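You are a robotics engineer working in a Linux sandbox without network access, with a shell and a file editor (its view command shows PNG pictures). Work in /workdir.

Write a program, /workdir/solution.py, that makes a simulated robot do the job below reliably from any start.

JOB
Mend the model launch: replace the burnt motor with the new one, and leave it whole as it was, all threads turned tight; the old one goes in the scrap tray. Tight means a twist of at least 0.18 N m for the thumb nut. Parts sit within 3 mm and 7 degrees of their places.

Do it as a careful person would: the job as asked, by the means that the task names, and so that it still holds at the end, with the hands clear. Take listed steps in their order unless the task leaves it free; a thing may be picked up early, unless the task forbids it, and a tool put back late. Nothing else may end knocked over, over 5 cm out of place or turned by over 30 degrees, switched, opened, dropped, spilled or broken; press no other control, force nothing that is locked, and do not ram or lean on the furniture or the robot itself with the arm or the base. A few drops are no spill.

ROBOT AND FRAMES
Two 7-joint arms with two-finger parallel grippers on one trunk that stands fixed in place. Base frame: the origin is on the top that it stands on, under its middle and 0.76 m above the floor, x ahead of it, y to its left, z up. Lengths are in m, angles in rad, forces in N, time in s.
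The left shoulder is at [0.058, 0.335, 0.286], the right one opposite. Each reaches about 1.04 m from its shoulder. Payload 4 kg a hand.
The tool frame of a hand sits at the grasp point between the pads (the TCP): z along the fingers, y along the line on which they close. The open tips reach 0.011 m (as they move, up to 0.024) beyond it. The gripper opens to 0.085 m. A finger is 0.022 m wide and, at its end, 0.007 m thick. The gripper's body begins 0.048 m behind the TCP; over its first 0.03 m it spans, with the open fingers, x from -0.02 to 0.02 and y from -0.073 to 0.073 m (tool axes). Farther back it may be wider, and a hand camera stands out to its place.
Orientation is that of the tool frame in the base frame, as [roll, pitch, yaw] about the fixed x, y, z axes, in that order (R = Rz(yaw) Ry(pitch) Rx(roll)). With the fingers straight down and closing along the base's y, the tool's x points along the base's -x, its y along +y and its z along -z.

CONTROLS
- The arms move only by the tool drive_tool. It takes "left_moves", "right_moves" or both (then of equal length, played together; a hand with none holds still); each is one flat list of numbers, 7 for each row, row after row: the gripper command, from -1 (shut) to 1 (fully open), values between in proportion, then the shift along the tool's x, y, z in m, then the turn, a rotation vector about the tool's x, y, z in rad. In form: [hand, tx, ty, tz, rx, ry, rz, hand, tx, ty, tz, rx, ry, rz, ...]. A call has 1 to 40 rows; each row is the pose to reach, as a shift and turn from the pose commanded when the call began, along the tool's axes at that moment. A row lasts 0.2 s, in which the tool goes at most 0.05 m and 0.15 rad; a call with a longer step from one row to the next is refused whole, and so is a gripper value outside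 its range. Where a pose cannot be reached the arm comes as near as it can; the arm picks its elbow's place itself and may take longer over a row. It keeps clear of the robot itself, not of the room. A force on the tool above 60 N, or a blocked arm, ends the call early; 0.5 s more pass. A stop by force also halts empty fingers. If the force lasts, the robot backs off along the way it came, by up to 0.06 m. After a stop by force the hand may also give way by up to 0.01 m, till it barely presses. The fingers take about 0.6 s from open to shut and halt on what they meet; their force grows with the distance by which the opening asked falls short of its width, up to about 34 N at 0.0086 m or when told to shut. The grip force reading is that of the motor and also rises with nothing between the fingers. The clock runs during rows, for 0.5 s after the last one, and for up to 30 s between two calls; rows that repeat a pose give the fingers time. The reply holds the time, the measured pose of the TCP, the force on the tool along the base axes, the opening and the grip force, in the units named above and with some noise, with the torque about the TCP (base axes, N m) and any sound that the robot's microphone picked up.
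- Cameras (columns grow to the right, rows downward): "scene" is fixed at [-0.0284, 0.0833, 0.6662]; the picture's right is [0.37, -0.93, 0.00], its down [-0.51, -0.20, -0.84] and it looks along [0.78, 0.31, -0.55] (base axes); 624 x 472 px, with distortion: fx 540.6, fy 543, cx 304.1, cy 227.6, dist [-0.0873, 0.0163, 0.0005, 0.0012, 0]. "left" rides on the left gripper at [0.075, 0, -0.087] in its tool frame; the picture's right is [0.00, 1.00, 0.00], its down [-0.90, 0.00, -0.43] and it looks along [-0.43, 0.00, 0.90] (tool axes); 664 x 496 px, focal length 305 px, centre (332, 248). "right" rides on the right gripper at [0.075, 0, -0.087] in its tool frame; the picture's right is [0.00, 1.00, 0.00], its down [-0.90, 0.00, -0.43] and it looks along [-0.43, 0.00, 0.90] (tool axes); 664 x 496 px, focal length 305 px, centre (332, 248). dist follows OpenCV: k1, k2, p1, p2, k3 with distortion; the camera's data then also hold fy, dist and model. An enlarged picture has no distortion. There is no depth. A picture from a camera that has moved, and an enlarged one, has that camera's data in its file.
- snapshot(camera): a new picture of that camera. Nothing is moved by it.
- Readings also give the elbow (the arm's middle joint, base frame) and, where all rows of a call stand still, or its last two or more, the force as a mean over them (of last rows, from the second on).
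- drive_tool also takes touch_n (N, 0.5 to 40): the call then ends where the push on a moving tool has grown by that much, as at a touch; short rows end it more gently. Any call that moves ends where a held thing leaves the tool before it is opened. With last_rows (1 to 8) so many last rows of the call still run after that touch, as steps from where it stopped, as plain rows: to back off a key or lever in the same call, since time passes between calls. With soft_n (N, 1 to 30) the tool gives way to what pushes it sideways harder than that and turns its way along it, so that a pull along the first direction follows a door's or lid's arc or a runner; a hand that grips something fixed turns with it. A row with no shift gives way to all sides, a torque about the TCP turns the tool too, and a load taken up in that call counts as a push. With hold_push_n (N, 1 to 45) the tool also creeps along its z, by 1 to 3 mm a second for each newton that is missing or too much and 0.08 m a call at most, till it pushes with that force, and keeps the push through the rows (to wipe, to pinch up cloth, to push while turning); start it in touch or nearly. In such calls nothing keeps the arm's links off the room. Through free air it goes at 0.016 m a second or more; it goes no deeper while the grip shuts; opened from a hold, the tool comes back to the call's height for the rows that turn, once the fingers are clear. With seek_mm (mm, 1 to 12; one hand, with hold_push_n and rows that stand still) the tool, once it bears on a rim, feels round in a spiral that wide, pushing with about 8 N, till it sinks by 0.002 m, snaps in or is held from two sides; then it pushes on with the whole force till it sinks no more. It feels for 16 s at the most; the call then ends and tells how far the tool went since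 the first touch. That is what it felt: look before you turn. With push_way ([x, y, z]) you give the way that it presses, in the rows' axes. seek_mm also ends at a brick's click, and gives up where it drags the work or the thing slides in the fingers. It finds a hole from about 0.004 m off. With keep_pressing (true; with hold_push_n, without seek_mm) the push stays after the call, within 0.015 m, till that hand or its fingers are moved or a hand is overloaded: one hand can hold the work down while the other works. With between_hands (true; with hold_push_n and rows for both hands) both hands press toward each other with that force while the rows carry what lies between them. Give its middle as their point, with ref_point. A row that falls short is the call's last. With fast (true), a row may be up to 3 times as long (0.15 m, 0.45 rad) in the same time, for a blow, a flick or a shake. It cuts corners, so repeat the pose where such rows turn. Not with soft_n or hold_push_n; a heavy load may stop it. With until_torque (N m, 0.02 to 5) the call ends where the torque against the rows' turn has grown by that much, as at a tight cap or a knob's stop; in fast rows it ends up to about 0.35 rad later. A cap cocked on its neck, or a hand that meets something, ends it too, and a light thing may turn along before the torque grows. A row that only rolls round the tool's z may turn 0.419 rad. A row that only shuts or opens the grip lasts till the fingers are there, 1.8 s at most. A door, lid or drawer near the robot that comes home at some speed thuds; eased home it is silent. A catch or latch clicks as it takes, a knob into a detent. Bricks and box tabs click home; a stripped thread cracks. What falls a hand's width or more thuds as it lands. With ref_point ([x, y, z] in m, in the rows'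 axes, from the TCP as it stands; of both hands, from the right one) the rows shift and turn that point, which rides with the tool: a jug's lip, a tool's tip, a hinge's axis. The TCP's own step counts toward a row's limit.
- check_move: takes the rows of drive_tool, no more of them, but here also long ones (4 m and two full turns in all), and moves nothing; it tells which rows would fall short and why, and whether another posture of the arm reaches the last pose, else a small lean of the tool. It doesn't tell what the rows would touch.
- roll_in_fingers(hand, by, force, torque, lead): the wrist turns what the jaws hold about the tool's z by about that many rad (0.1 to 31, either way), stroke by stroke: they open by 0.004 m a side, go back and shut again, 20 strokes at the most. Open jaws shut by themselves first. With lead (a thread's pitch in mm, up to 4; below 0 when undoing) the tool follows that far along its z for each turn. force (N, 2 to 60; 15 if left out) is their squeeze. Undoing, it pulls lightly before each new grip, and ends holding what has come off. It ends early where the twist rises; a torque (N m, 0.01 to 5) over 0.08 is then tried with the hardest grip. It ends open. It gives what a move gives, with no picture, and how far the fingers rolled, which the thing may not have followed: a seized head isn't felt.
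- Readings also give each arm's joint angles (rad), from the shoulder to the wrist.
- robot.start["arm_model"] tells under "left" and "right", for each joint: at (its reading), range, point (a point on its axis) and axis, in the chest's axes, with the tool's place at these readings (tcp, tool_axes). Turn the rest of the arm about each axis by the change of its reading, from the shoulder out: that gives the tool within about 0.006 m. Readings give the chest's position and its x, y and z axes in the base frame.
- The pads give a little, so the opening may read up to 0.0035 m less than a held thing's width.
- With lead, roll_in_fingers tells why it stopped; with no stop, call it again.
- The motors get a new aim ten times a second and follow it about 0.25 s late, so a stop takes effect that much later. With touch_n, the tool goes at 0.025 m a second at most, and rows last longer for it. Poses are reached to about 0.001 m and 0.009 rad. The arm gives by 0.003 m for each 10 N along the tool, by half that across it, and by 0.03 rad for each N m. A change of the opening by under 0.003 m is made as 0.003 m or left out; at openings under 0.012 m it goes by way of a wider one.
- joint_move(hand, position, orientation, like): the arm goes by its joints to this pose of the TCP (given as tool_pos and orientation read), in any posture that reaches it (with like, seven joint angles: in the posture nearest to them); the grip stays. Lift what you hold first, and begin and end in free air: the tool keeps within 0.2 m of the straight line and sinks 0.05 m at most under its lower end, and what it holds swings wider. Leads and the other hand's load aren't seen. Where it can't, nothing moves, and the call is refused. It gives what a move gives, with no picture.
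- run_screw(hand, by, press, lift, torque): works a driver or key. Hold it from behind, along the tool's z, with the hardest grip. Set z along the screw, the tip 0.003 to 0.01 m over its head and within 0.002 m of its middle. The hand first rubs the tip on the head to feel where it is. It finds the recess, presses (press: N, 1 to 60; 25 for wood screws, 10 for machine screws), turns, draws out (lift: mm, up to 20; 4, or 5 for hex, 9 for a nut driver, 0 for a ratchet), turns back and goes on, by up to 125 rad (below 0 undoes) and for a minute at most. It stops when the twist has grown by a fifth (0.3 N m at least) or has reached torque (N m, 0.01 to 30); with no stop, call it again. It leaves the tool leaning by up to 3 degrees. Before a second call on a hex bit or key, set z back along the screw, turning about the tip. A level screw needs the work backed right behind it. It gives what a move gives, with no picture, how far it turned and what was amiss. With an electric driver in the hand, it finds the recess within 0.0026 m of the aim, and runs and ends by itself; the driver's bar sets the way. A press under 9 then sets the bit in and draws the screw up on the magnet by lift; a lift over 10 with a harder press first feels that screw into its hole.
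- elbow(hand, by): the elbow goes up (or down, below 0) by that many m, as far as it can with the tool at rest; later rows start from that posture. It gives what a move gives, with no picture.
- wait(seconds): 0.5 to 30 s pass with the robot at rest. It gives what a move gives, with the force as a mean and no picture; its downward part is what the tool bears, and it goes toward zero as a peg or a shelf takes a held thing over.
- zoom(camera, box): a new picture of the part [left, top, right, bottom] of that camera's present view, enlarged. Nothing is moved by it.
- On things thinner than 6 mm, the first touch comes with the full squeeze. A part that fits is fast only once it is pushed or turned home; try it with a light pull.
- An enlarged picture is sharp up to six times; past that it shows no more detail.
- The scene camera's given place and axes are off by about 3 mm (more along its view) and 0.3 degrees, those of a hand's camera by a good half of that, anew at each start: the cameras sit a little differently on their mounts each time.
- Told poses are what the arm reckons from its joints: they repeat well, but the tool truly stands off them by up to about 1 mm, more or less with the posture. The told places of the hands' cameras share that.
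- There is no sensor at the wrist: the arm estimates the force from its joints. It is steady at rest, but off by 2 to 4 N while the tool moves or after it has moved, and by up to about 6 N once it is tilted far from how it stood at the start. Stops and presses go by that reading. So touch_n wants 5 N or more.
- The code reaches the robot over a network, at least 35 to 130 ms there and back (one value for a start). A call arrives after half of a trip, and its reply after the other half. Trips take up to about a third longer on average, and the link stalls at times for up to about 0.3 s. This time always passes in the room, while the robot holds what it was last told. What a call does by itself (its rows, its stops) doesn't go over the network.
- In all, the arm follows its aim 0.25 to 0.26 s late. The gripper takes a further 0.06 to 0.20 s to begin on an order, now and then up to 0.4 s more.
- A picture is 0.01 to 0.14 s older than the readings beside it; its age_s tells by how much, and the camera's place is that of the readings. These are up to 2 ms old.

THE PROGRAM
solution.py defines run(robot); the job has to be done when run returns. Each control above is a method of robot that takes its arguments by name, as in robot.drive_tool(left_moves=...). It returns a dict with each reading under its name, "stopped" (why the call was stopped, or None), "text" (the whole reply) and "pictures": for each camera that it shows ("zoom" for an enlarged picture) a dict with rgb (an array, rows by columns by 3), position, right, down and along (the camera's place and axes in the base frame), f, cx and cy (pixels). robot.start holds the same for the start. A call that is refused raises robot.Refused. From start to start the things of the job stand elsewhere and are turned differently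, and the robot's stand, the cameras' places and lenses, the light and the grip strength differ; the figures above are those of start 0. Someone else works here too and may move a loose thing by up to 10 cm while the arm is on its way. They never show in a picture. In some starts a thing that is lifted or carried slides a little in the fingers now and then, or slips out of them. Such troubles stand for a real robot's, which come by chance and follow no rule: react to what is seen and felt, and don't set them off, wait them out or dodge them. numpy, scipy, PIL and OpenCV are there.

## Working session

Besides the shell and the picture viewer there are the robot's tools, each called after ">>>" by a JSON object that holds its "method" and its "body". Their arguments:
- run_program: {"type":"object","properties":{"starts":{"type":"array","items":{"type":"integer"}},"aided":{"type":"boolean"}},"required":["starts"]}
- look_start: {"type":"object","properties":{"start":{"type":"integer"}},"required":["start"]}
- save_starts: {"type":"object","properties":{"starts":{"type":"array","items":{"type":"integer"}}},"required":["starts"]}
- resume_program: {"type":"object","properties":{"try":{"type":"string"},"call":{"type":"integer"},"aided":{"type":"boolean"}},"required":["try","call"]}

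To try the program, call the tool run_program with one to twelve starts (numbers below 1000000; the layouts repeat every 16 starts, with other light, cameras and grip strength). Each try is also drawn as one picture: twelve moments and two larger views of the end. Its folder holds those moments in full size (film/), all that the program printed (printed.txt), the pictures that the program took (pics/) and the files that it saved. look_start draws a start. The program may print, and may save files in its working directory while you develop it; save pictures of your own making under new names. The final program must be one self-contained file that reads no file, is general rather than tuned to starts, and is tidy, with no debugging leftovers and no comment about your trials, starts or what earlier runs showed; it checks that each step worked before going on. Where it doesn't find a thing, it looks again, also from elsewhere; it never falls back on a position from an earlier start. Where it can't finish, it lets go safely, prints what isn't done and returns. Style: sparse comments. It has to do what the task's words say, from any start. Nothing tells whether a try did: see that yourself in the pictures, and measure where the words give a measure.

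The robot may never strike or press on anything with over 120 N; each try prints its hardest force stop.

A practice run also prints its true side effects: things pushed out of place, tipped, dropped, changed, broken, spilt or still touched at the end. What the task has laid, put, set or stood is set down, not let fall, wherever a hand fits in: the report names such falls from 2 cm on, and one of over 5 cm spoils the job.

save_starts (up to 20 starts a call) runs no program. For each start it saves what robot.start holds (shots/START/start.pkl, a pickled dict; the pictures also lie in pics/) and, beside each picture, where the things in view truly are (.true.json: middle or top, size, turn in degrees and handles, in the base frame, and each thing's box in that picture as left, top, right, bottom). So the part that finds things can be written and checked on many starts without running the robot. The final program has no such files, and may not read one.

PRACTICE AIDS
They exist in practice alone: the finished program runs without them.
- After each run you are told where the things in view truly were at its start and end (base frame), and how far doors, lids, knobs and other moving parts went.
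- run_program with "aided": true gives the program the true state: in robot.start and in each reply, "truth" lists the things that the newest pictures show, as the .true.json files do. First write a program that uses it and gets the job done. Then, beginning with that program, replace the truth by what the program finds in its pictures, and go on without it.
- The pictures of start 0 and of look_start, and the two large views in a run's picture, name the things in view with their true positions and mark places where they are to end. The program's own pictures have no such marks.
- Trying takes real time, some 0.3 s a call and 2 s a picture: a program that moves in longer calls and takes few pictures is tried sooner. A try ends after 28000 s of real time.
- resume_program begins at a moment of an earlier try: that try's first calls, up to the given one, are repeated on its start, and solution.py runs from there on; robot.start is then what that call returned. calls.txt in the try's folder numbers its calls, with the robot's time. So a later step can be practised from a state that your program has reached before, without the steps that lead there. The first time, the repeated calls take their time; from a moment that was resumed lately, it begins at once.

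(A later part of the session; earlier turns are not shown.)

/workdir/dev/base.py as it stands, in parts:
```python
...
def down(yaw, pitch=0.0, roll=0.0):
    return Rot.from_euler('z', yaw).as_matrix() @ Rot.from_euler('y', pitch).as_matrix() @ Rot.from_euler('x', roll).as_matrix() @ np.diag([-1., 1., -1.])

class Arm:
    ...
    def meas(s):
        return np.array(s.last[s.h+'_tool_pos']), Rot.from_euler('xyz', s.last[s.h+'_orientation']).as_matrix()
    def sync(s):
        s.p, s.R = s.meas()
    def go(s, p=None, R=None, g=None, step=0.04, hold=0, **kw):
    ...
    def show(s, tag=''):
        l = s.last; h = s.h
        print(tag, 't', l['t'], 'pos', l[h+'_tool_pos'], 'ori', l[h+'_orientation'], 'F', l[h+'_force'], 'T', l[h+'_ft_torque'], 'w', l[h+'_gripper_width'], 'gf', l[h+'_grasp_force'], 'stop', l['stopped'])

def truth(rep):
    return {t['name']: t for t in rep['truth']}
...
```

>>> {"method": "run_program", "body": {"starts": [9], "aided": true}}

```text
start 9: the program crashed; ended at 13 s after 15 calls; force stops 0; side effects: none; picture: runs/002_start9/film.png
truly, at the start (base frame, m): launch hull middle [0.735, 0.463, 0.03], turned -5.0 degrees; new motor middle [0.68, 0.294, -0.008], turned -90.0 degrees; motor clamp middle [0.724, 0.464, 0.062], turned -5.0 degrees; thumb nut middle [0.719, 0.464, 0.075], turned -5.0 degrees; burnt motor middle [0.763, 0.46, 0.045], turned -5.0 degrees; scrap tray top [0.858, 0.263, -0.016], turned -3.0 degrees; launch leaflet middle [0.743, 0.704, 0.113], turned 6.0 degrees
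truly, at the end (base frame, m): launch hull middle [0.735, 0.463, 0.03], turned -5.0 degrees; new motor middle [0.68, 0.294, -0.008], turned -90.0 degrees; motor clamp middle [0.724, 0.464, 0.062], turned -5.0 degrees; thumb nut middle [0.719, 0.464, 0.075], turned -5.0 degrees; burnt motor middle [0.763, 0.46, 0.045], turned -5.0 degrees; scrap tray top [0.858, 0.263, -0.016], turned -3.0 degrees; launch leaflet middle [0.743, 0.704, 0.113], turned 6.0 degrees; scrap tray middle [0.858, 0.263, -0.006], turned -3.0 degrees; green lead middle [0.994, 0.443, -0.018]; green plug middle [0.994, 0.626, -0.014], turned 0.0 degrees; green plug middle [0.994, 0.26, -0.014], turned -180.0 degrees
0294, 0.2629]
right_orientation: [3.142, 0.001, 3.141]
right_force: [0.2, 0.0, -0.2]
right_ft_torque: [-0.01, 0.09, 0.01]
right_gripper_width: 0.0851
right_grasp_force: 0.0
right_joint angles: [0.841, 0.438, -0.01, 1.438, 0.005, 1.265, 2.288]
right_elbow: [0.183, -0.2009, 0.667]
left joints allow a turn about the tool's z of: [6.283, -0.524]
chest position: [-0.0002, -0.0001, 0.2858]
chest axes: [[1.0, 0.0, 0.0], [0.0, 1.0, 0.0], [0.0, 0.0, 1.0]]
dict_keys(['stopped', 'text', 't', 'left_tool_pos', 'left_orientation', 'left_force', 'left_ft_torque', 'left_gripper_width', 'left_grasp_force', 'left_joint angles', 'left_elbow', 'right_tool_pos', 'right_orientation', 'right_force', 'right_ft_torque', 'right_gripper_width', 'right_grasp_force', 'right_joint angles', 'right_elbow', "left joints allow a turn about the tool's z of", 'chest position', 'chest axes', 'truth', 'pictures']) dict_keys([])
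 t 4.1 pos [0.699, 0.467, 0.1748] ori [-3.141, 0.0, 3.058] F [0.6, -0.4, 1.0] T [0.05, 0.01, -0.38] w 0.0851 gf 0.1 stop None
3.01 times; it has an f, cx and cy of its own
{'position': array([0.6253, 0.4731, 0.2616]), 'right': array([8.490e-02, 9.964e-01, 5.000e-04]), 'down': array([ 0.8991, -0.0768,  0.431 ]), 'along': array([ 0.4295, -0.0361, -0.9024]), 'f': 915.8, 'cx': 338.0, 'cy': 228.5, 'age_s': 0.044, 'rgb': (496, 664, 3)}
 t 6.9 pos [0.7684, 0.4589, 0.1303] ori [3.138, 0.003, 3.056] F [-0.8, -1.4, 0.6] T [0.31, -0.05, -0.19] w 0.0851 gf 0.1 stop None
 t 8.8 pos [0.708, 0.4642, 0.2296] ori [3.138, 0.005, 3.056] F [-0.6, -1.0, 0.3] T [0.29, -0.17, -0.13] w 0.0851 gf 0.0 stop None
 t 11.4 pos [0.7087, 0.4498, 0.197] ori [3.054, 0.185, -2.52] F [1.6, -2.0, 0.3] T [0.33, 0.12, 0.03] w 0.0851 gf 0.1 stop None
 t 12.5 pos [0.7086, 0.4502, 0.1979] ori [3.056, 0.187, -2.52] F [-0.2, -1.4, 1.5] T [0.17, -0.13, -0.12] w 0.0851 gf 0.1 stop None
Traceback (most recent call last):
  File "solution.py", line 64, in run
    robot.zoom(camera='left', box=boxat(pic, c, 85))
    ~~~~~~~~~~^^^^^^^^^^^^^^^^^^^^^^^^^^^^^^^^^^^^^^
Refused: the box must be [left, top, right, bottom]
```

```bash
cd /workdir; ls -R runs/002_start9 | head -60; cat runs/002_start9/calls.txt | cut -c1-200; head -c 2500 runs/002_start9/printed.txt
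```

```text
runs/002_start9:
calls.txt
film
film.png
pics
printed.txt
solution.py

runs/002_start9/film:
00_0s.png
01_0s.png
02_7s.png
03_7s.png
04_7s.png
05_7s.png
06_13s.png
07_13s.png
08_13s.png
09_13s.png
10_13s.png
11_13s.png

runs/002_start9/pics:
000_left.json
000_left.png
000_right.json
000_right.png
000_scene.json
000_scene.png
001_zoom.json
001_zoom.png
004_left.json
004_left.png
005_zoom.json
005_zoom.png
008_left.json
008_left.png
009_zoom.json
009_zoom.png
012_left.json
012_left.png
013_zoom.json
013_zoom.png
016_left.json
016_left.png
1 0.1 s zoom
2 2.3 s drive_tool
3 4.1 s drive_tool
4 4.2 s snapshot
5 4.3 s zoom
6 6.9 s drive_tool
7 7.0 s snapshot
8 7.2 s zoom
9 8.8 s drive_tool
10 11.4 s drive_tool
11 11.5 s snapshot
12 11.7 s zoom
13 12.5 s drive_tool
14 12.6 s snapshot
[{'name': 'launch hull', 'centre': [0.735, 0.463, 0.03], 'size': [0.38, 0.12, 0.1], 'yaw': -5.0, 'tilt': 0, 'foot_top_z': [-0.02, 0.08]}, {'name': 'new motor', 'centre': [0.68, 0.294, -0.008], 'size': [0.057, 0.03, 0.023], 'yaw': -90.0, 'tilt': 0, 'foot_top_z': [-0.02, 0.003]}, {'name': 'motor clamp', 'centre': [0.724, 0.464, 0.062], 'size': [0.08, 0.02, 0.01], 'yaw': -5.0, 'tilt': 0, 'foot_top_z': [0.057, 0.067]}, {'name': 'thumb nut', 'centre': [0.719, 0.464, 0.075], 'size': [0.027, 0.027, 0.016], 'yaw': -5.0, 'tilt': 0, 'foot_top_z': [0.067, 0.083]}, {'name': 'burnt motor', 'centre': [0.763, 0.46, 0.045], 'size': [0.057, 0.03, 0.023], 'yaw': -5.0, 'tilt': 0, 'foot_top_z': [0.034, 0.057]}, {'name': 'scrap tray', 'top': [0.858, 0.263, -0.016], 'size': [0.11, 0.08], 'yaw': -3.0}, {'name': 'launch leaflet', 'centre': [0.743, 0.704, 0.113], 'size': [0.42, 0.193, 0.265], 'yaw': 6.0, 'tilt': 0, 'foot_top_z': [-0.02, 0.245]}]
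 t 2.3 pos [0.5994, 0.4503, 0.3004] ori [-3.14, 0.002, -3.14] F [0.4, 0.1, 1.2] T [0.11, 0.0, -0.17] w 0.0851 gf 0.0 stop None
t: 2.3
left_tool_pos: [0.5994, 0.4503, 0.3004]
left_orientation: [-3.14, 0.002, -3.14]
left_force: [0.4, 0.1, 1.2]
left_ft_torque: [0.11, 0.0, -0.17]
left_gripper_width: 0.0851
left_grasp_force: 0.0
left_joint angles: [0.07, 0.639, 0.611, 1.056, -0.351, 1.541, -2.69]
left_elbow: [0.314, 0.319, 0.6211]
right_tool_pos: [0.3756, 0.0294, 0.2629]
right_orientation: [3.142, 0.001, 3.141]
right_force: [0.2, 0.0, -0.2]
right_ft_torque: [-0.01, 0.09, 0.01]
right_gripper_width: 0.0851
right_grasp_force: 0.0
right_joint angles: [0.841, 0.438, -0.01, 1.438, 0.005, 1.265, 2.288]
right_elbow: [0.183, -0.2009, 0.667]
left joints allow a turn about the tool's z of: [6.283, -0.524]
chest position: [-0.0002, -0.0001, 0.2858]
chest axes: [[1.0, 0.0, 0.0], [0.0, 1.0, 0.0], [0.0, 0.0, 1.0]]
dict_keys(['stopped', 'text', 't', 'left_tool_pos', 'left_orientation', 'left_force', 'left_ft_torque', 'left_gripper_width', 'left_grasp_force', 'left_joint angles', 'left_elbow', 'right_tool_pos', 'right_orientation', 'right_force', 'right_ft_torque', 'right_gripper_width', 'right_grasp_force', 'right_joint angles', 'right_elbow', "left joints allow a turn about the tool's z of", 'chest position', 'chest axes', 'truth', 'pictures']) dict_keys([])
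 t 4.1 pos [0.699, 0.467, 0.1748] ori [-3.141, 0.0, 3.058] F [0.6, -0.4, 1.0] T [0.05, 0.01, -0.38] w 0.0851 gf 0.1 stop None
3.01 times; it has an f, cx and cy of its own
{'position': array([0.6253, 0.47
```

View /workdir/runs/002_start9/pics/001_zoom.png

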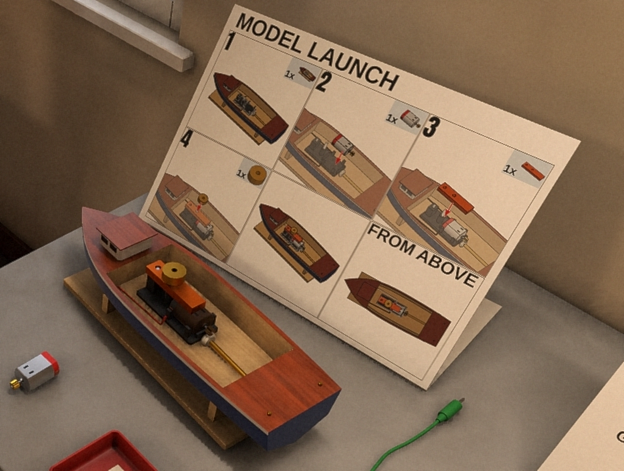

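```bash
cd /workdir; cat > dev/sheet.py <<'E'
import sys
from PIL import Image, ImageDraw
out=sys.argv[1]; cols=int(sys.argv[2]); fs=sys.argv[3:]
ims=[Image.open(f).convert('RGB') for f in fs]
W=max(i.width for i in ims); H=max(i.height for i in ims)
rows=(len(ims)+cols-1)//cols
S=Image.new('RGB',(W*cols,H*rows))
for k,i in enumerate(ims):
    ImageDraw.Draw(i).text((4,4),'/'.join(fs[k].split('/')[-3::2]),fill=(0,255,0))
    S.paste(i,((k%cols)*W,(k//cols)*H))
if S.width>2000: S=S.resize((2000,int(S.height*2000/S.width)),Image.LANCZOS)
S.save(out)
E
P=runs/002_start9/pics; python3 dev/sheet.py pics/a.png 2 $P/004_left.png $P/005_zoom.png $P/008_left.png $P/009_zoom.png $P/012_left.png $P/013_zoom.png
```

```text
(no output)
```

View /workdir/pics/a.png

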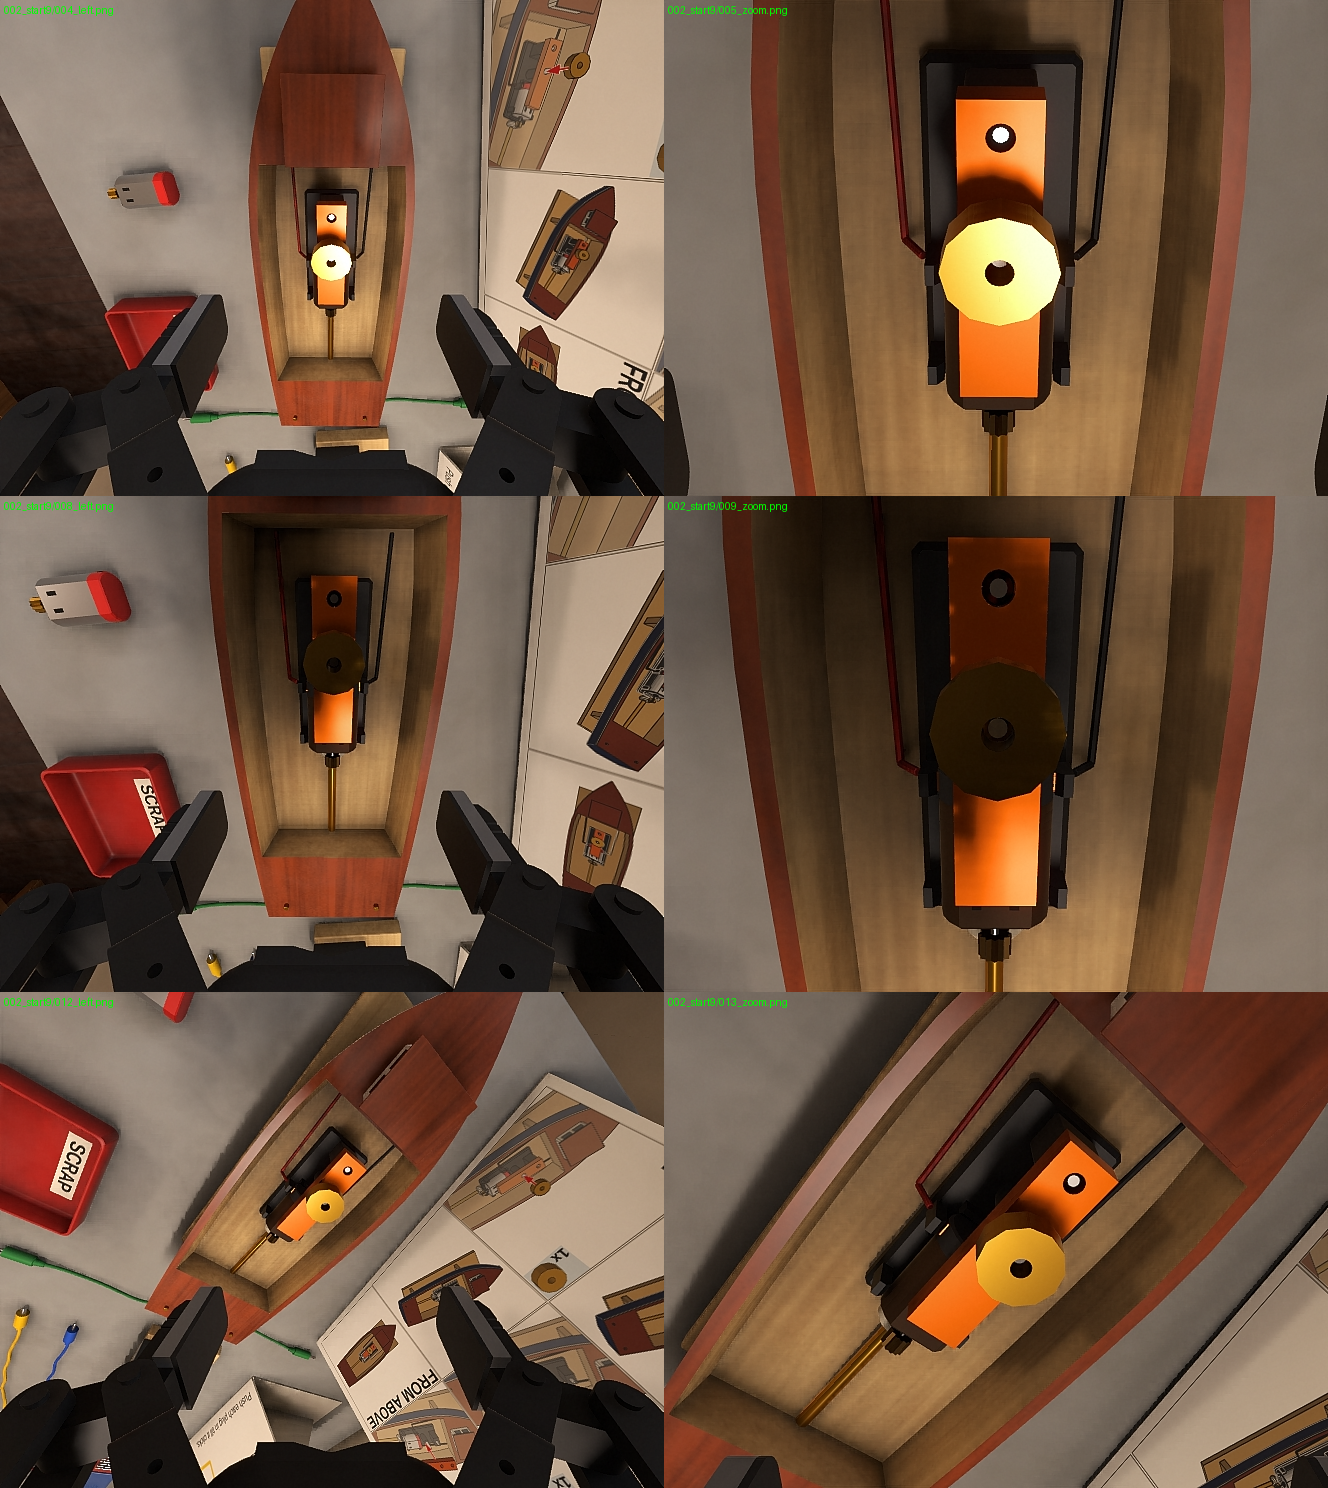

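```bash
cd /workdir; cat >> dev/base.py <<'E'

CAM_P = np.array([0.075, 0, -0.087])
CAM_R = np.array([[0,1,0],[-0.9026,0,-0.4305],[-0.4305,0,0.9026]]).T
def cam_pose(eye, target, right=None):
    al = np.array(target, float) - eye; al /= np.linalg.norm(al)
    ri = np.cross(al, [0,0,1.]) if right is None else np.array(right,float)
    ri -= al*(ri@al); ri /= np.linalg.norm(ri)
    Rc = np.array([ri, np.cross(al, ri), al]).T
    R = Rot.from_matrix(Rc @ CAM_R.T).as_matrix()
    return np.array(eye) - R @ CAM_P, R
def jm(a, p, R, **kw):
    a.last = a.r.joint_move(hand=a.h, position=[float(v) for v in p], orientation=[float(v) for v in Rot.from_matrix(R).as_euler('xyz')], **kw)
    a.sync()
def zoom_at(a, P, half):
    p, R = a.meas(); Rc = R @ CAM_R
    d = Rc.T @ (np.array(P) - p - R @ CAM_P)
    u, v = 332 + 305*d[0]/d[2], 248 + 305*d[1]/d[2]
    r = max(56, min(330, 305*half/d[2]))
    u = np.clip(u, r, 664-r); v = np.clip(v, r*.747, 496-r*.747)
    return a.r.zoom(camera=a.h, box=[int(u-r), int(v-r*.747), int(u+r), int(v+r*.747)])
def G(w): return float(np.clip(w/0.085*2-1, -1, 1))
def say(r):
    print('   |', ' | '.join(l for l in r['text'].split('\n') if not l.startswith(('right_','chest','left_','t:','left j','right j'))))
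E
cat dev/base.py > solution.py; cat >> solution.py <<'E'

def run(robot):
    T = truth(robot.start)
    a = Arm(robot); b = Arm(robot, 'right')
    nut = np.array(T['thumb nut']['centre']); yaw = np.radians(T['launch hull']['yaw'])
    ax = np.array([np.cos(yaw), np.sin(yaw), 0]); ay = np.array([-ax[1], ax[0], 0])
    tgt = nut + 0.015*ax - [0,0,0.02]
    p, R = cam_pose(tgt - 0.33*ay - 0.03*ax + [0,0,0.22], tgt)
    jm(b, p, R); b.show('R')
    zoom_at(b, tgt, 0.05)
    a.go([0.6, 0.45, 0.25])
    a.go([nut[0], nut[1], 0.13], down(yaw), g=G(0.045)); a.show()
    a.go([nut[0], nut[1], 0.094], step=0.01, hold=2); a.show()
    zoom_at(b, tgt, 0.05)
    robot.snapshot(camera='left')
    r = robot.roll_in_fingers(hand='left', by=-31, force=20, lead=-1.0, torque=0.6); a.last = r; a.show('undo'); say(r); print(r['truth'])
    zoom_at(b, tgt, 0.05)
    robot.snapshot(camera='left')
E
```

```text
(no output)
```

>>> {"method": "run_program", "body": {"starts": [9], "aided": true}}

```text
start 9: the program ran to its end; ended at 81 s after 10 calls; force stops 0; side effects: none; picture: runs/003_start9/film.png
truly, at the start (base frame, m): launch hull middle [0.735, 0.463, 0.03], turned -5.0 degrees; new motor middle [0.68, 0.294, -0.008], turned -90.0 degrees; motor clamp middle [0.724, 0.464, 0.062], turned -5.0 degrees; thumb nut middle [0.719, 0.464, 0.075], turned -5.0 degrees; burnt motor middle [0.763, 0.46, 0.045], turned -5.0 degrees; scrap tray top [0.858, 0.263, -0.016], turned -3.0 degrees; launch leaflet middle [0.743, 0.704, 0.113], turned 6.0 degrees
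truly, at the end (base frame, m): launch hull middle [0.735, 0.462, 0.03], turned -5.0 degrees; new motor middle [0.68, 0.294, -0.008], turned -90.0 degrees; motor clamp middle [0.724, 0.463, 0.062], turned -5.0 degrees; thumb nut middle [0.719, 0.464, 0.077], turned 5.0 degrees; burnt motor middle [0.763, 0.46, 0.046], turned -5.0 degrees; scrap tray top [0.858, 0.263, -0.016], turned -3.0 degrees; launch leaflet middle [0.743, 0.704, 0.113], turned 6.0 degrees; scrap tray middle [0.858, 0.263, -0.006], turned -3.0 degrees; green lead middle [0.994, 0.443, -0.018]; green plug middle [0.994, 0.626, -0.014], turned 0.0 degrees; green plug middle [0.994, 0.26, -0.014], turned -180.0 degrees; blue plug middle [1.107, 0.332, -0.014], turned 90.0 degrees; yellow plug middle [1.104, 0.277, -0.014], turned 90.0 degrees
R t 3.4 pos [0.6885, 0.2113, 0.1882] ori [-3.131, -1.428, 1.386] F [-1.3, 2.4, 0.1] T [-0.07, -0.06, -0.16] w 0.0851 gf 0.1 stop None
 t 7.6 pos [0.7196, 0.4646, 0.131] ori [-3.141, 0.0, 3.056] F [0.9, 0.4, 1.9] T [-0.07, 0.1, -0.23] w 0.0452 gf 0.1 stop None
 t 10.2 pos [0.7194, 0.4643, 0.0937] ori [-3.141, 0.0, 3.056] F [0.6, 0.3, 1.9] T [-0.14, 0.26, 0.0] w 0.0452 gf 0.1 stop None
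undo t 80.2 pos [0.7191, 0.4642, 0.0956] ori [-3.135, 0.005, -3.054] F [-1.7, -1.0, 1.4] T [0.29, -0.37, -0.16] w 0.0403 gf 0.0 stop None
   | fingers rolled: -12.741 | strokes: 5
[{'name': 'launch hull', 'centre': [0.735, 0.462, 0.03], 'size': [0.38, 0.12, 0.1], 'yaw': -5.0, 'tilt': 0, 'foot_top_z': [-0.02, 0.08]}, {'name': 'new motor', 'centre': [0.68, 0.294, -0.008], 'size': [0.057, 0.03, 0.023], 'yaw': -90.0, 'tilt': 0, 'foot_top_z': [-0.02, 0.003]}, {'name': 'motor clamp', 'centre': [0.724, 0.463, 0.062], 'size': [0.08, 0.02, 0.01], 'yaw': -5.0, 'tilt': 0, 'foot_top_z': [0.057, 0.067]}, {'name': 'thumb nut', 'centre': [0.719, 0.464, 0.077], 'size': [0.027, 0.027, 0.016], 'yaw': 5.0, 'tilt': 0, 'foot_top_z': [0.069, 0.085]}, {'name': 'burnt motor', 'centre': [0.763, 0.46, 0.046], 'size': [0.057, 0.03, 0.023], 'yaw': -5.0, 'tilt': 0, 'foot_top_z': [0.034, 0.057]}, {'name': 'scrap tray', 'top': [0.858, 0.263, -0.016], 'size': [0.11, 0.08], 'yaw': -3.0}, {'name': 'launch leaflet', 'centre': [0.743, 0.704, 0.113], 'size': [0.42, 0.193, 0.265], 'yaw': 6.0, 'tilt': 0, 'foot_top_z': [-0.02, 0.245]}, {'name': 'scrap tray', 'centre': [0.858, 0.263, -0.006], 'size': [0.12, 0.09, 0.028], 'yaw': -3.0, 'tilt': 0, 'foot_top_z': [-0.02, 0.008]}, {'name': 'green lead', 'centre': [0.994, 0.443, -0.018], 'corners': [[0.994, 0.603, -0.014], [0.994, 0.283, -0.014], [0.994, 0.283, -0.014], [0.994, 0.603, -0.014]], 'top_z': -0.014}, {'name': 'green plug', 'centre': [0.994, 0.626, -0.014], 'size': [0.012, 0.012, 0.05], 'yaw': 0.0, 'tilt': 90, 'foot_top_z': [-0.02, -0.007]}, {'name': 'green plug', 'centre': [0.994, 0.26, -0.014], 'size': [0.012, 0.012, 0.05], 'yaw': -180.0, 'tilt': 90, 'foot_top_z': [-0.02, -0.007]}, {'name': 'blue plug', 'centre': [1.107, 0.332, -0.014], 'size': [0.012, 0.012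, 0.05], 'yaw': 90.0, 'tilt': 90, 'foot_top_z': [-0.021, -0.007]}, {'name': 'yellow plug', 'centre': [1.104, 0.277, -0.014], 'size': [0.012, 0.012, 0.046], 'yaw': 90.0, 'tilt': 90, 'foot_top_z': [-0.021, -0.007]}]
```

```bash
cd /workdir; P=runs/003_start9/pics; cat runs/003_start9/calls.txt; ls $P; python3 dev/sheet.py pics/a.png 3 $(ls $P/*.png | grep -v /000_)
```

```text
1 3.4 s joint_move
2 3.6 s zoom
3 5.2 s drive_tool
4 7.6 s drive_tool
5 10.2 s drive_tool
6 10.3 s zoom
7 10.4 s snapshot
8 80.2 s roll_in_fingers
9 80.4 s zoom
10 80.5 s snapshot
000_left.json
000_left.png
000_right.json
000_right.png
000_scene.json
000_scene.png
002_zoom.json
002_zoom.png
007_zoom.json
007_zoom.png
009_left.json
009_left.png
012_zoom.json
012_zoom.png
013_left.json
013_left.png
```

View /workdir/pics/a.png

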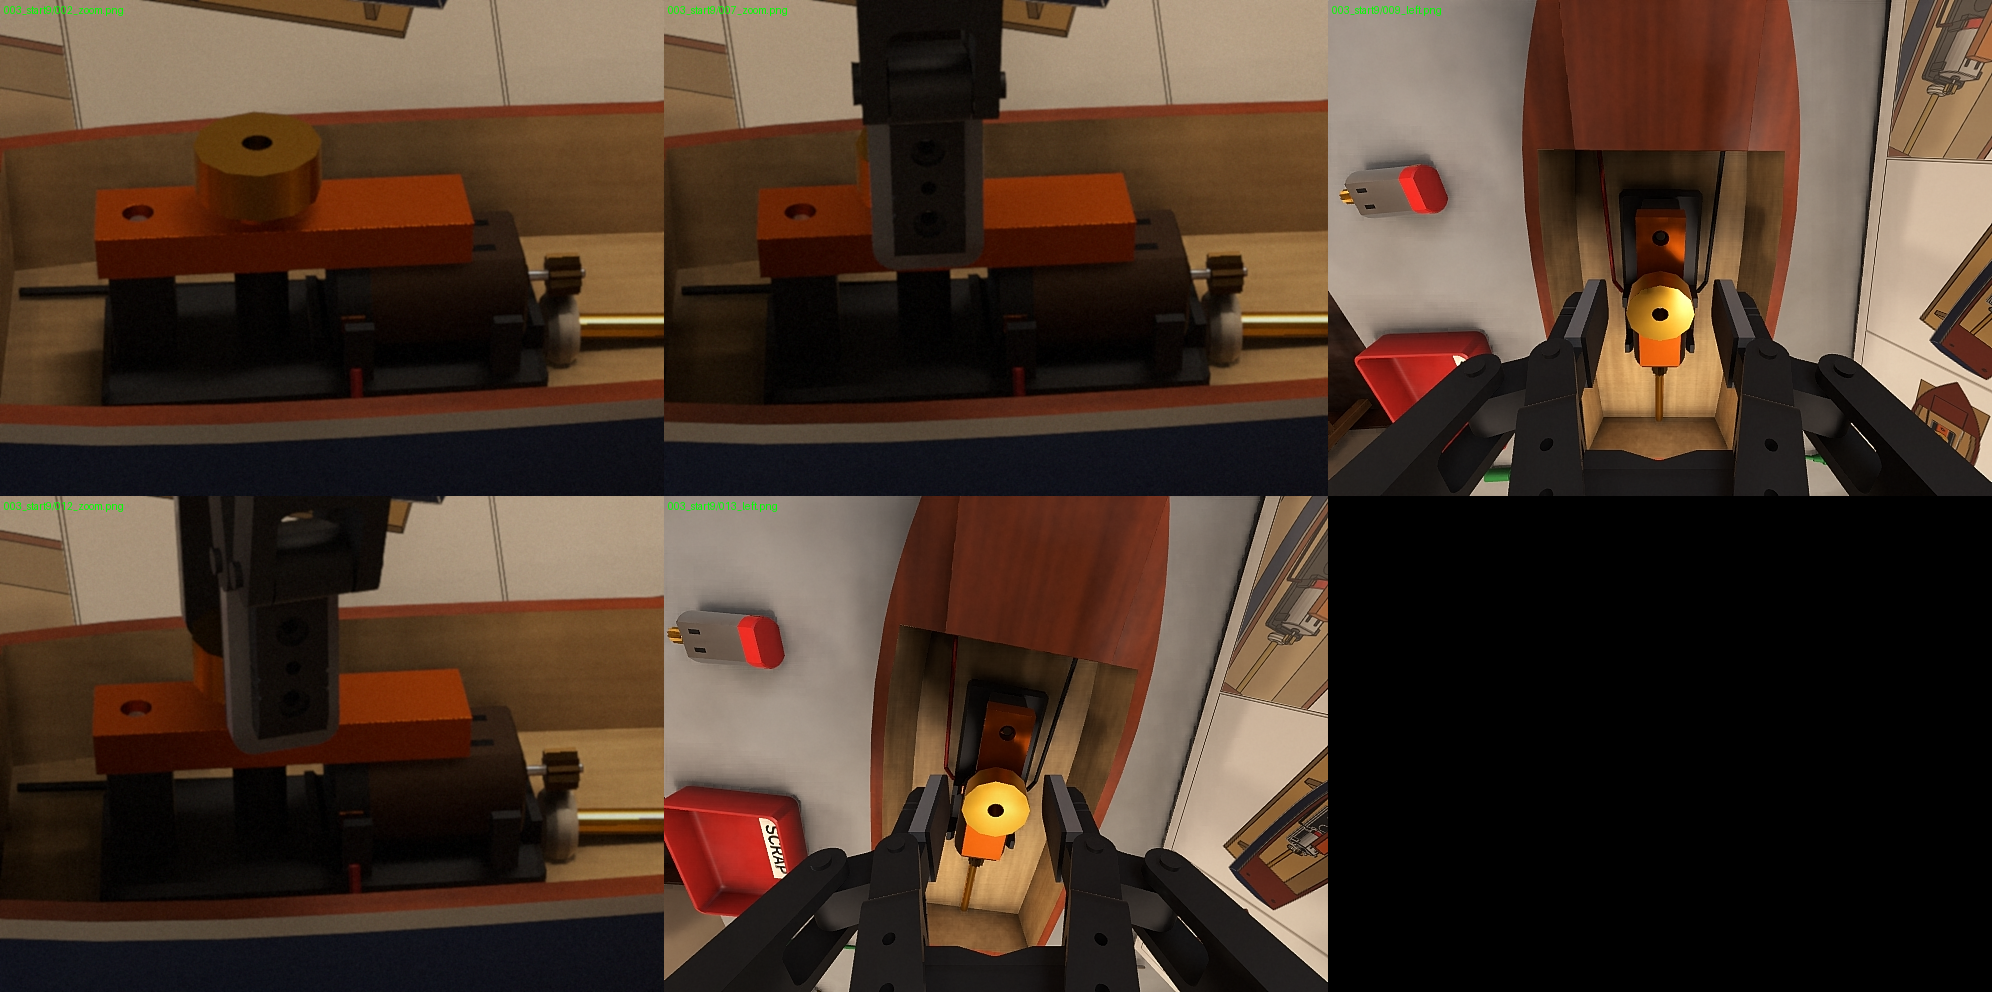

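```bash
cd /workdir; cat dev/base.py > solution.py; cat >> solution.py <<'E'

def tr(r):
    for n,t in truth(r).items():
        if n in ('launch hull','new motor','motor clamp','thumb nut','burnt motor'): print('      ', n, t['centre'], t['yaw'], t['tilt'], t['foot_top_z'])
def run(robot):
    a = Arm(robot); b = Arm(robot, 'right')
    nut = np.array([0.719,0.464,0.075]); yaw = np.radians(-5)
    ax = np.array([np.cos(yaw), np.sin(yaw), 0]); ay = np.array([-ax[1], ax[0], 0])
    tgt = nut + 0.015*ax - [0,0,0.02]
    for i in range(6):
        r = robot.roll_in_fingers(hand='left', by=-31, force=20, lead=-1.0); a.last = r; a.show('undo'); say(r); tr(r)
        if r['stopped'] or r['left_grasp_force'] > 3: break
    zoom_at(b, tgt, 0.05)
    robot.snapshot(camera='left')
E
```

```text
(no output)
```

>>> {"method": "resume_program", "body": {"try": "003_start9", "call": 8, "aided": true}}

```text
start 9: the program ran to its end; ended at 271 s after 5 calls; force stops 0; side effects: ln nut is still touched; picture: runs/004_start9/film.png
truly, at the start (base frame, m): launch hull middle [0.735, 0.463, 0.03], turned -5.0 degrees; new motor middle [0.68, 0.294, -0.008], turned -90.0 degrees; motor clamp middle [0.724, 0.464, 0.062], turned -5.0 degrees; thumb nut middle [0.719, 0.464, 0.075], turned -5.0 degrees; burnt motor middle [0.763, 0.46, 0.045], turned -5.0 degrees; scrap tray top [0.858, 0.263, -0.016], turned -3.0 degrees; launch leaflet middle [0.743, 0.704, 0.113], turned 6.0 degrees
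truly, at the end (base frame, m): launch hull middle [0.735, 0.462, 0.03], turned -5.0 degrees; new motor middle [0.68, 0.294, -0.008], turned -90.0 degrees; motor clamp middle [0.724, 0.463, 0.062], turned -5.0 degrees; thumb nut middle [0.719, 0.464, 0.088], turned -47.0 degrees; burnt motor middle [0.762, 0.46, 0.046], turned -5.0 degrees; scrap tray top [0.858, 0.263, -0.016], turned -3.0 degrees; launch leaflet middle [0.743, 0.704, 0.113], turned 6.0 degrees; scrap tray middle [0.858, 0.263, -0.006], turned -3.0 degrees; green lead middle [0.994, 0.443, -0.018]; green plug middle [0.994, 0.626, -0.014], turned 0.0 degrees; green plug middle [0.994, 0.26, -0.014], turned -180.0 degrees; blue plug middle [1.107, 0.332, -0.014], turned 90.0 degrees; yellow plug middle [1.104, 0.277, -0.014], turned 90.0 degrees
undo t 148.8 pos [0.7194, 0.4639, 0.0981] ori [3.133, 0.009, -3.053] F [0.3, -1.3, 2.9] T [0.16, -0.01, -0.19] w 0.0396 gf 0.1 stop None
   | fingers rolled: -12.566 | strokes: 5
       launch hull [0.735, 0.462, 0.03] -5.0 0 [-0.02, 0.08]
       new motor [0.68, 0.294, -0.008] -90.0 0 [-0.02, 0.003]
       motor clamp [0.724, 0.463, 0.062] -5.0 0 [0.057, 0.067]
       thumb nut [0.719, 0.464, 0.079] 5.0 0 [0.071, 0.087]
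       burnt motor [0.762, 0.46, 0.046] -5.0 0 [0.034, 0.057]
undo t 218.3 pos [0.7196, 0.4635, 0.0998] ori [3.135, -0.005, -3.056] F [-1.1, -0.5, 2.8] T [0.11, -0.2, 0.04] w 0.0409 gf 0.1 stop None
   | fingers rolled: -12.566 | strokes: 5
       launch hull [0.735, 0.462, 0.03] -5.0 0 [-0.02, 0.08]
       new motor [0.68, 0.294, -0.008] -90.0 0 [-0.02, 0.003]
       motor clamp [0.724, 0.463, 0.062] -5.0 0 [0.057, 0.067]
       thumb nut [0.719, 0.464, 0.081] 4.0 0 [0.073, 0.089]
       burnt motor [0.762, 0.46, 0.046] -5.0 0 [0.034, 0.057]
undo t 271.0 pos [0.7199, 0.4637, 0.1054] ori [3.134, 0.0, -3.049] F [0.3, -1.0, 1.0] T [0.18, 0.23, -0.36] w 0.0267 gf 39.8 stop it has come off its thread and is still held
   | fingers rolled: -6.301 | strokes: 6 | stopped: it has come off its thread and is still held
       launch hull [0.735, 0.462, 0.03] -5.0 0 [-0.02, 0.08]
       new motor [0.68, 0.294, -0.008] -90.0 0 [-0.02, 0.003]
       motor clamp [0.724, 0.463, 0.062] -5.0 0 [0.057, 0.067]
       thumb nut [0.719, 0.464, 0.088] -47.0 1 [0.079, 0.096]
       burnt motor [0.762, 0.46, 0.046] -5.0 0 [0.034, 0.057]
```

```bash
cd /workdir; cat runs/004_start9/calls.txt; cat dev/base.py > solution.py; cat >> solution.py <<'E'

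def tr(r):
    for n,t in truth(r).items():
        if n in ('launch hull','new motor','motor clamp','thumb nut','burnt motor'): print('      ', n, t['centre'], t['yaw'], t['tilt'], t['foot_top_z'])
def run(robot):
    a = Arm(robot); b = Arm(robot, 'right'); a.g = -1
    nut = np.array([0.719,0.4635,0.075]); yaw = np.radians(-5)
    ax = np.array([np.cos(yaw), np.sin(yaw), 0]); ay = np.array([-ax[1], ax[0], 0]); Z = np.array([0,0,1.])
    tgt = nut + 0.015*ax - [0,0,0.02]
    def at(u, v, z): return np.array([nut[0], nut[1], z]) + u*ax + v*ay
    a.go(a.p + 0.02*Z, step=0.01); a.show()
    zoom_at(b, tgt+0.02*Z, 0.05)
    zoom_at(a, a.p - 0.02*Z, 0.035)
    a.go(a.p + 0.03*Z, down(yaw))
    spot = np.array([0.60, 0.35, 0])
    a.go(spot + 0.15*Z); a.go(spot + 0.02*Z)
    r = a.go(spot - 0.0*Z, step=0.003, touch_n=6); a.show('nut down'); say(r); tr(r)
    a.go(g=G(0.045), hold=2); a.go(spot + 0.08*Z); 
    zoom_at(a, spot - 0.01*Z, 0.04)
    a.go(spot + 0.15*Z); a.go(at(0.0,0,0.13), g=G(0.04))
    zoom_at(a, tgt, 0.06); zoom_at(b, tgt, 0.05)
    a.go(at(0.005,0,0.083), step=0.01); a.go(g=-1, hold=4); a.show('clamp'); 
    zoom_at(b, tgt, 0.05)
    r = a.go(at(0.005,0,0.12), step=0.005); a.show('lift'); tr(r)
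    zoom_at(b, tgt+0.02*Z, 0.05); zoom_at(a, a.p - 0.02*Z, 0.06)
    spot = np.array([0.78, 0.345, 0])
    a.go(at(0,0,0.15)); a.go(spot + 0.15*Z); a.go(spot + 0.02*Z)
    r = a.go(spot - 0.0*Z, step=0.003, touch_n=6); a.show('clamp down'); say(r); tr(r)
    a.go(g=G(0.045), hold=2); a.go(spot + 0.08*Z); 
    zoom_at(a, spot - 0.01*Z, 0.06)
    a.go(spot + 0.15*Z); a.go(at(0.04,0,0.13), g=G(0.05))
    zoom_at(a, tgt, 0.06); zoom_at(b, tgt, 0.05)
E
```

```text
1 3.4 s joint_move
2 3.6 s zoom
3 5.2 s drive_tool
4 7.6 s drive_tool
5 10.2 s drive_tool
6 10.3 s zoom
7 10.4 s snapshot
8 80.2 s roll_in_fingers
9 148.8 s roll_in_fingers
10 218.3 s roll_in_fingers
11 271.0 s roll_in_fingers
12 271.2 s zoom
13 271.3 s snapshot
```

>>> {"method": "resume_program", "body": {"try": "004_start9", "call": 11, "aided": true}}

```text
start 9: the program ran to its end; ended at 304 s after 31 calls; force stops 0; side effects: none; picture: runs/005_start9/film.png
truly, at the start (base frame, m): launch hull middle [0.735, 0.463, 0.03], turned -5.0 degrees; new motor middle [0.68, 0.294, -0.008], turned -90.0 degrees; motor clamp middle [0.724, 0.464, 0.062], turned -5.0 degrees; thumb nut middle [0.719, 0.464, 0.075], turned -5.0 degrees; burnt motor middle [0.763, 0.46, 0.045], turned -5.0 degrees; scrap tray top [0.858, 0.263, -0.016], turned -3.0 degrees; launch leaflet middle [0.743, 0.704, 0.113], turned 6.0 degrees
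truly, at the end (base frame, m): launch hull middle [0.736, 0.468, 0.03], turned -4.0 degrees; new motor middle [0.68, 0.294, -0.008], turned -90.0 degrees; motor clamp middle [0.774, 0.349, -0.015], turned -3.0 degrees; thumb nut middle [0.598, 0.35, -0.012], turned -57.0 degrees; burnt motor middle [0.764, 0.467, 0.046], turned -4.0 degrees; scrap tray top [0.858, 0.263, -0.016], turned -3.0 degrees; launch leaflet middle [0.743, 0.704, 0.113], turned 6.0 degrees; scrap tray middle [0.858, 0.263, -0.006], turned -3.0 degrees; green lead middle [0.994, 0.443, -0.018]; green plug middle [0.994, 0.626, -0.014], turned 0.0 degrees; green plug middle [0.994, 0.26, -0.014], turned -180.0 degrees; blue plug middle [1.107, 0.332, -0.014], turned 90.0 degrees; yellow plug middle [1.104, 0.277, -0.014], turned 90.0 degrees
 t 272.3 pos [0.7198, 0.4634, 0.1261] ori [3.135, 0.0, -3.049] F [1.4, -0.8, 1.0] T [0.08, 0.07, -0.32] w 0.0267 gf 39.7 stop None
nut down t 278.8 pos [0.5998, 0.3501, 0.0058] ori [3.14, -0.004, 3.058] F [-1.9, -0.8, 4.5] T [0.25, -0.21, 0.14] w 0.0267 gf 40.0 stop stopped in row 7 (left hand): the force on the tool changed by as much as was asked; the commanded pose now lies on the row's line, as far along as the tool got
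   | stopped in row 7 (left hand): the force on the tool changed by as much as was asked; the commanded pose now lies on the row's line, as far along as the tool got
       launch hull [0.735, 0.462, 0.03] -5.0 0 [-0.02, 0.08]
       new motor [0.68, 0.294, -0.008] -90.0 0 [-0.02, 0.003]
       motor clamp [0.724, 0.463, 0.062] -5.0 0 [0.057, 0.067]
       thumb nut [0.599, 0.35, -0.012] -57.0 1 [-0.02, -0.004]
       burnt motor [0.762, 0.46, 0.046] -5.0 0 [0.034, 0.057]
clamp t 288.1 pos [0.724, 0.4628, 0.083] ori [3.138, 0.0, 3.054] F [-2.3, 0.8, 1.0] T [0.22, -0.24, -0.19] w 0.0205 gf 39.8 stop None
lift t 290.5 pos [0.7244, 0.4626, 0.1205] ori [3.14, 0.0, 3.054] F [-1.6, 0.6, 0.7] T [-0.06, -0.14, -0.18] w 0.0205 gf 39.3 stop None
       launch hull [0.735, 0.462, 0.03] -5.0 0 [-0.02, 0.08]
       new motor [0.68, 0.294, -0.008] -90.0 0 [-0.02, 0.003]
       motor clamp [0.724, 0.462, 0.1] -6.0 0 [0.095, 0.105]
       thumb nut [0.598, 0.35, -0.012] -57.0 0 [-0.02, -0.004]
       burnt motor [0.762, 0.46, 0.046] -5.0 0 [0.034, 0.057]
clamp down t 296.3 pos [0.7748, 0.3506, 0.0187] ori [3.138, -0.002, 3.053] F [0.7, -4.0, 1.9] T [0.25, 0.03, -0.13] w 0.0205 gf 39.8 stop stopped in row 3 (left hand): the force on the tool changed by as much as was asked; the commanded pose now lies on the row's line, as far along as the tool got
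   | stopped in row 3 (left hand): the force on the tool changed by as much as was asked; the commanded pose now lies on the row's line, as far along as the tool got
       launch hull [0.735, 0.462, 0.03] -5.0 0 [-0.02, 0.08]
       new motor [0.68, 0.294, -0.008] -90.0 0 [-0.02, 0.003]
       motor clamp [0.774, 0.351, -0.002] -6.0 0 [-0.007, 0.003]
       thumb nut [0.598, 0.35, -0.012] -57.0 0 [-0.02, -0.004]
       burnt motor [0.762, 0.46, 0.046] -5.0 0 [0.034, 0.057]
```

```bash
cd /workdir; P=runs/005_start9/pics; cat runs/005_start9/calls.txt | tail -32; ls $P; python3 dev/sheet.py pics/a.png 3 $(ls $P/*zoom.png | tail -11)
```

```text
11 271.0 s roll_in_fingers
12 272.3 s drive_tool
13 272.4 s zoom
14 272.5 s zoom
15 273.6 s drive_tool
16 275.2 s drive_tool
17 276.8 s drive_tool
18 278.8 s drive_tool
19 280.2 s drive_tool
20 281.3 s drive_tool
21 281.4 s zoom
22 282.4 s drive_tool
23 284.2 s drive_tool
24 284.3 s zoom
25 284.5 s zoom
26 286.1 s drive_tool
27 288.1 s drive_tool
28 288.3 s zoom
29 290.5 s drive_tool
30 290.6 s zoom
31 290.8 s zoom
32 291.6 s drive_tool
33 293.4 s drive_tool
34 295.1 s drive_tool
35 296.3 s drive_tool
36 297.9 s drive_tool
37 299.7 s drive_tool
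38 299.8 s zoom
39 302.0 s drive_tool
40 303.4 s drive_tool
41 303.6 s zoom
42 303.7 s zoom
021_zoom.json
021_zoom.png
022_zoom.json
022_zoom.png
029_zoom.json
029_zoom.png
032_zoom.json
032_zoom.png
033_zoom.json
033_zoom.png
037_zoom.json
037_zoom.png
039_zoom.json
039_zoom.png
040_zoom.json
040_zoom.png
047_zoom.json
047_zoom.png
051_zoom.json
051_zoom.png
052_zoom.json
052_zoom.png
```

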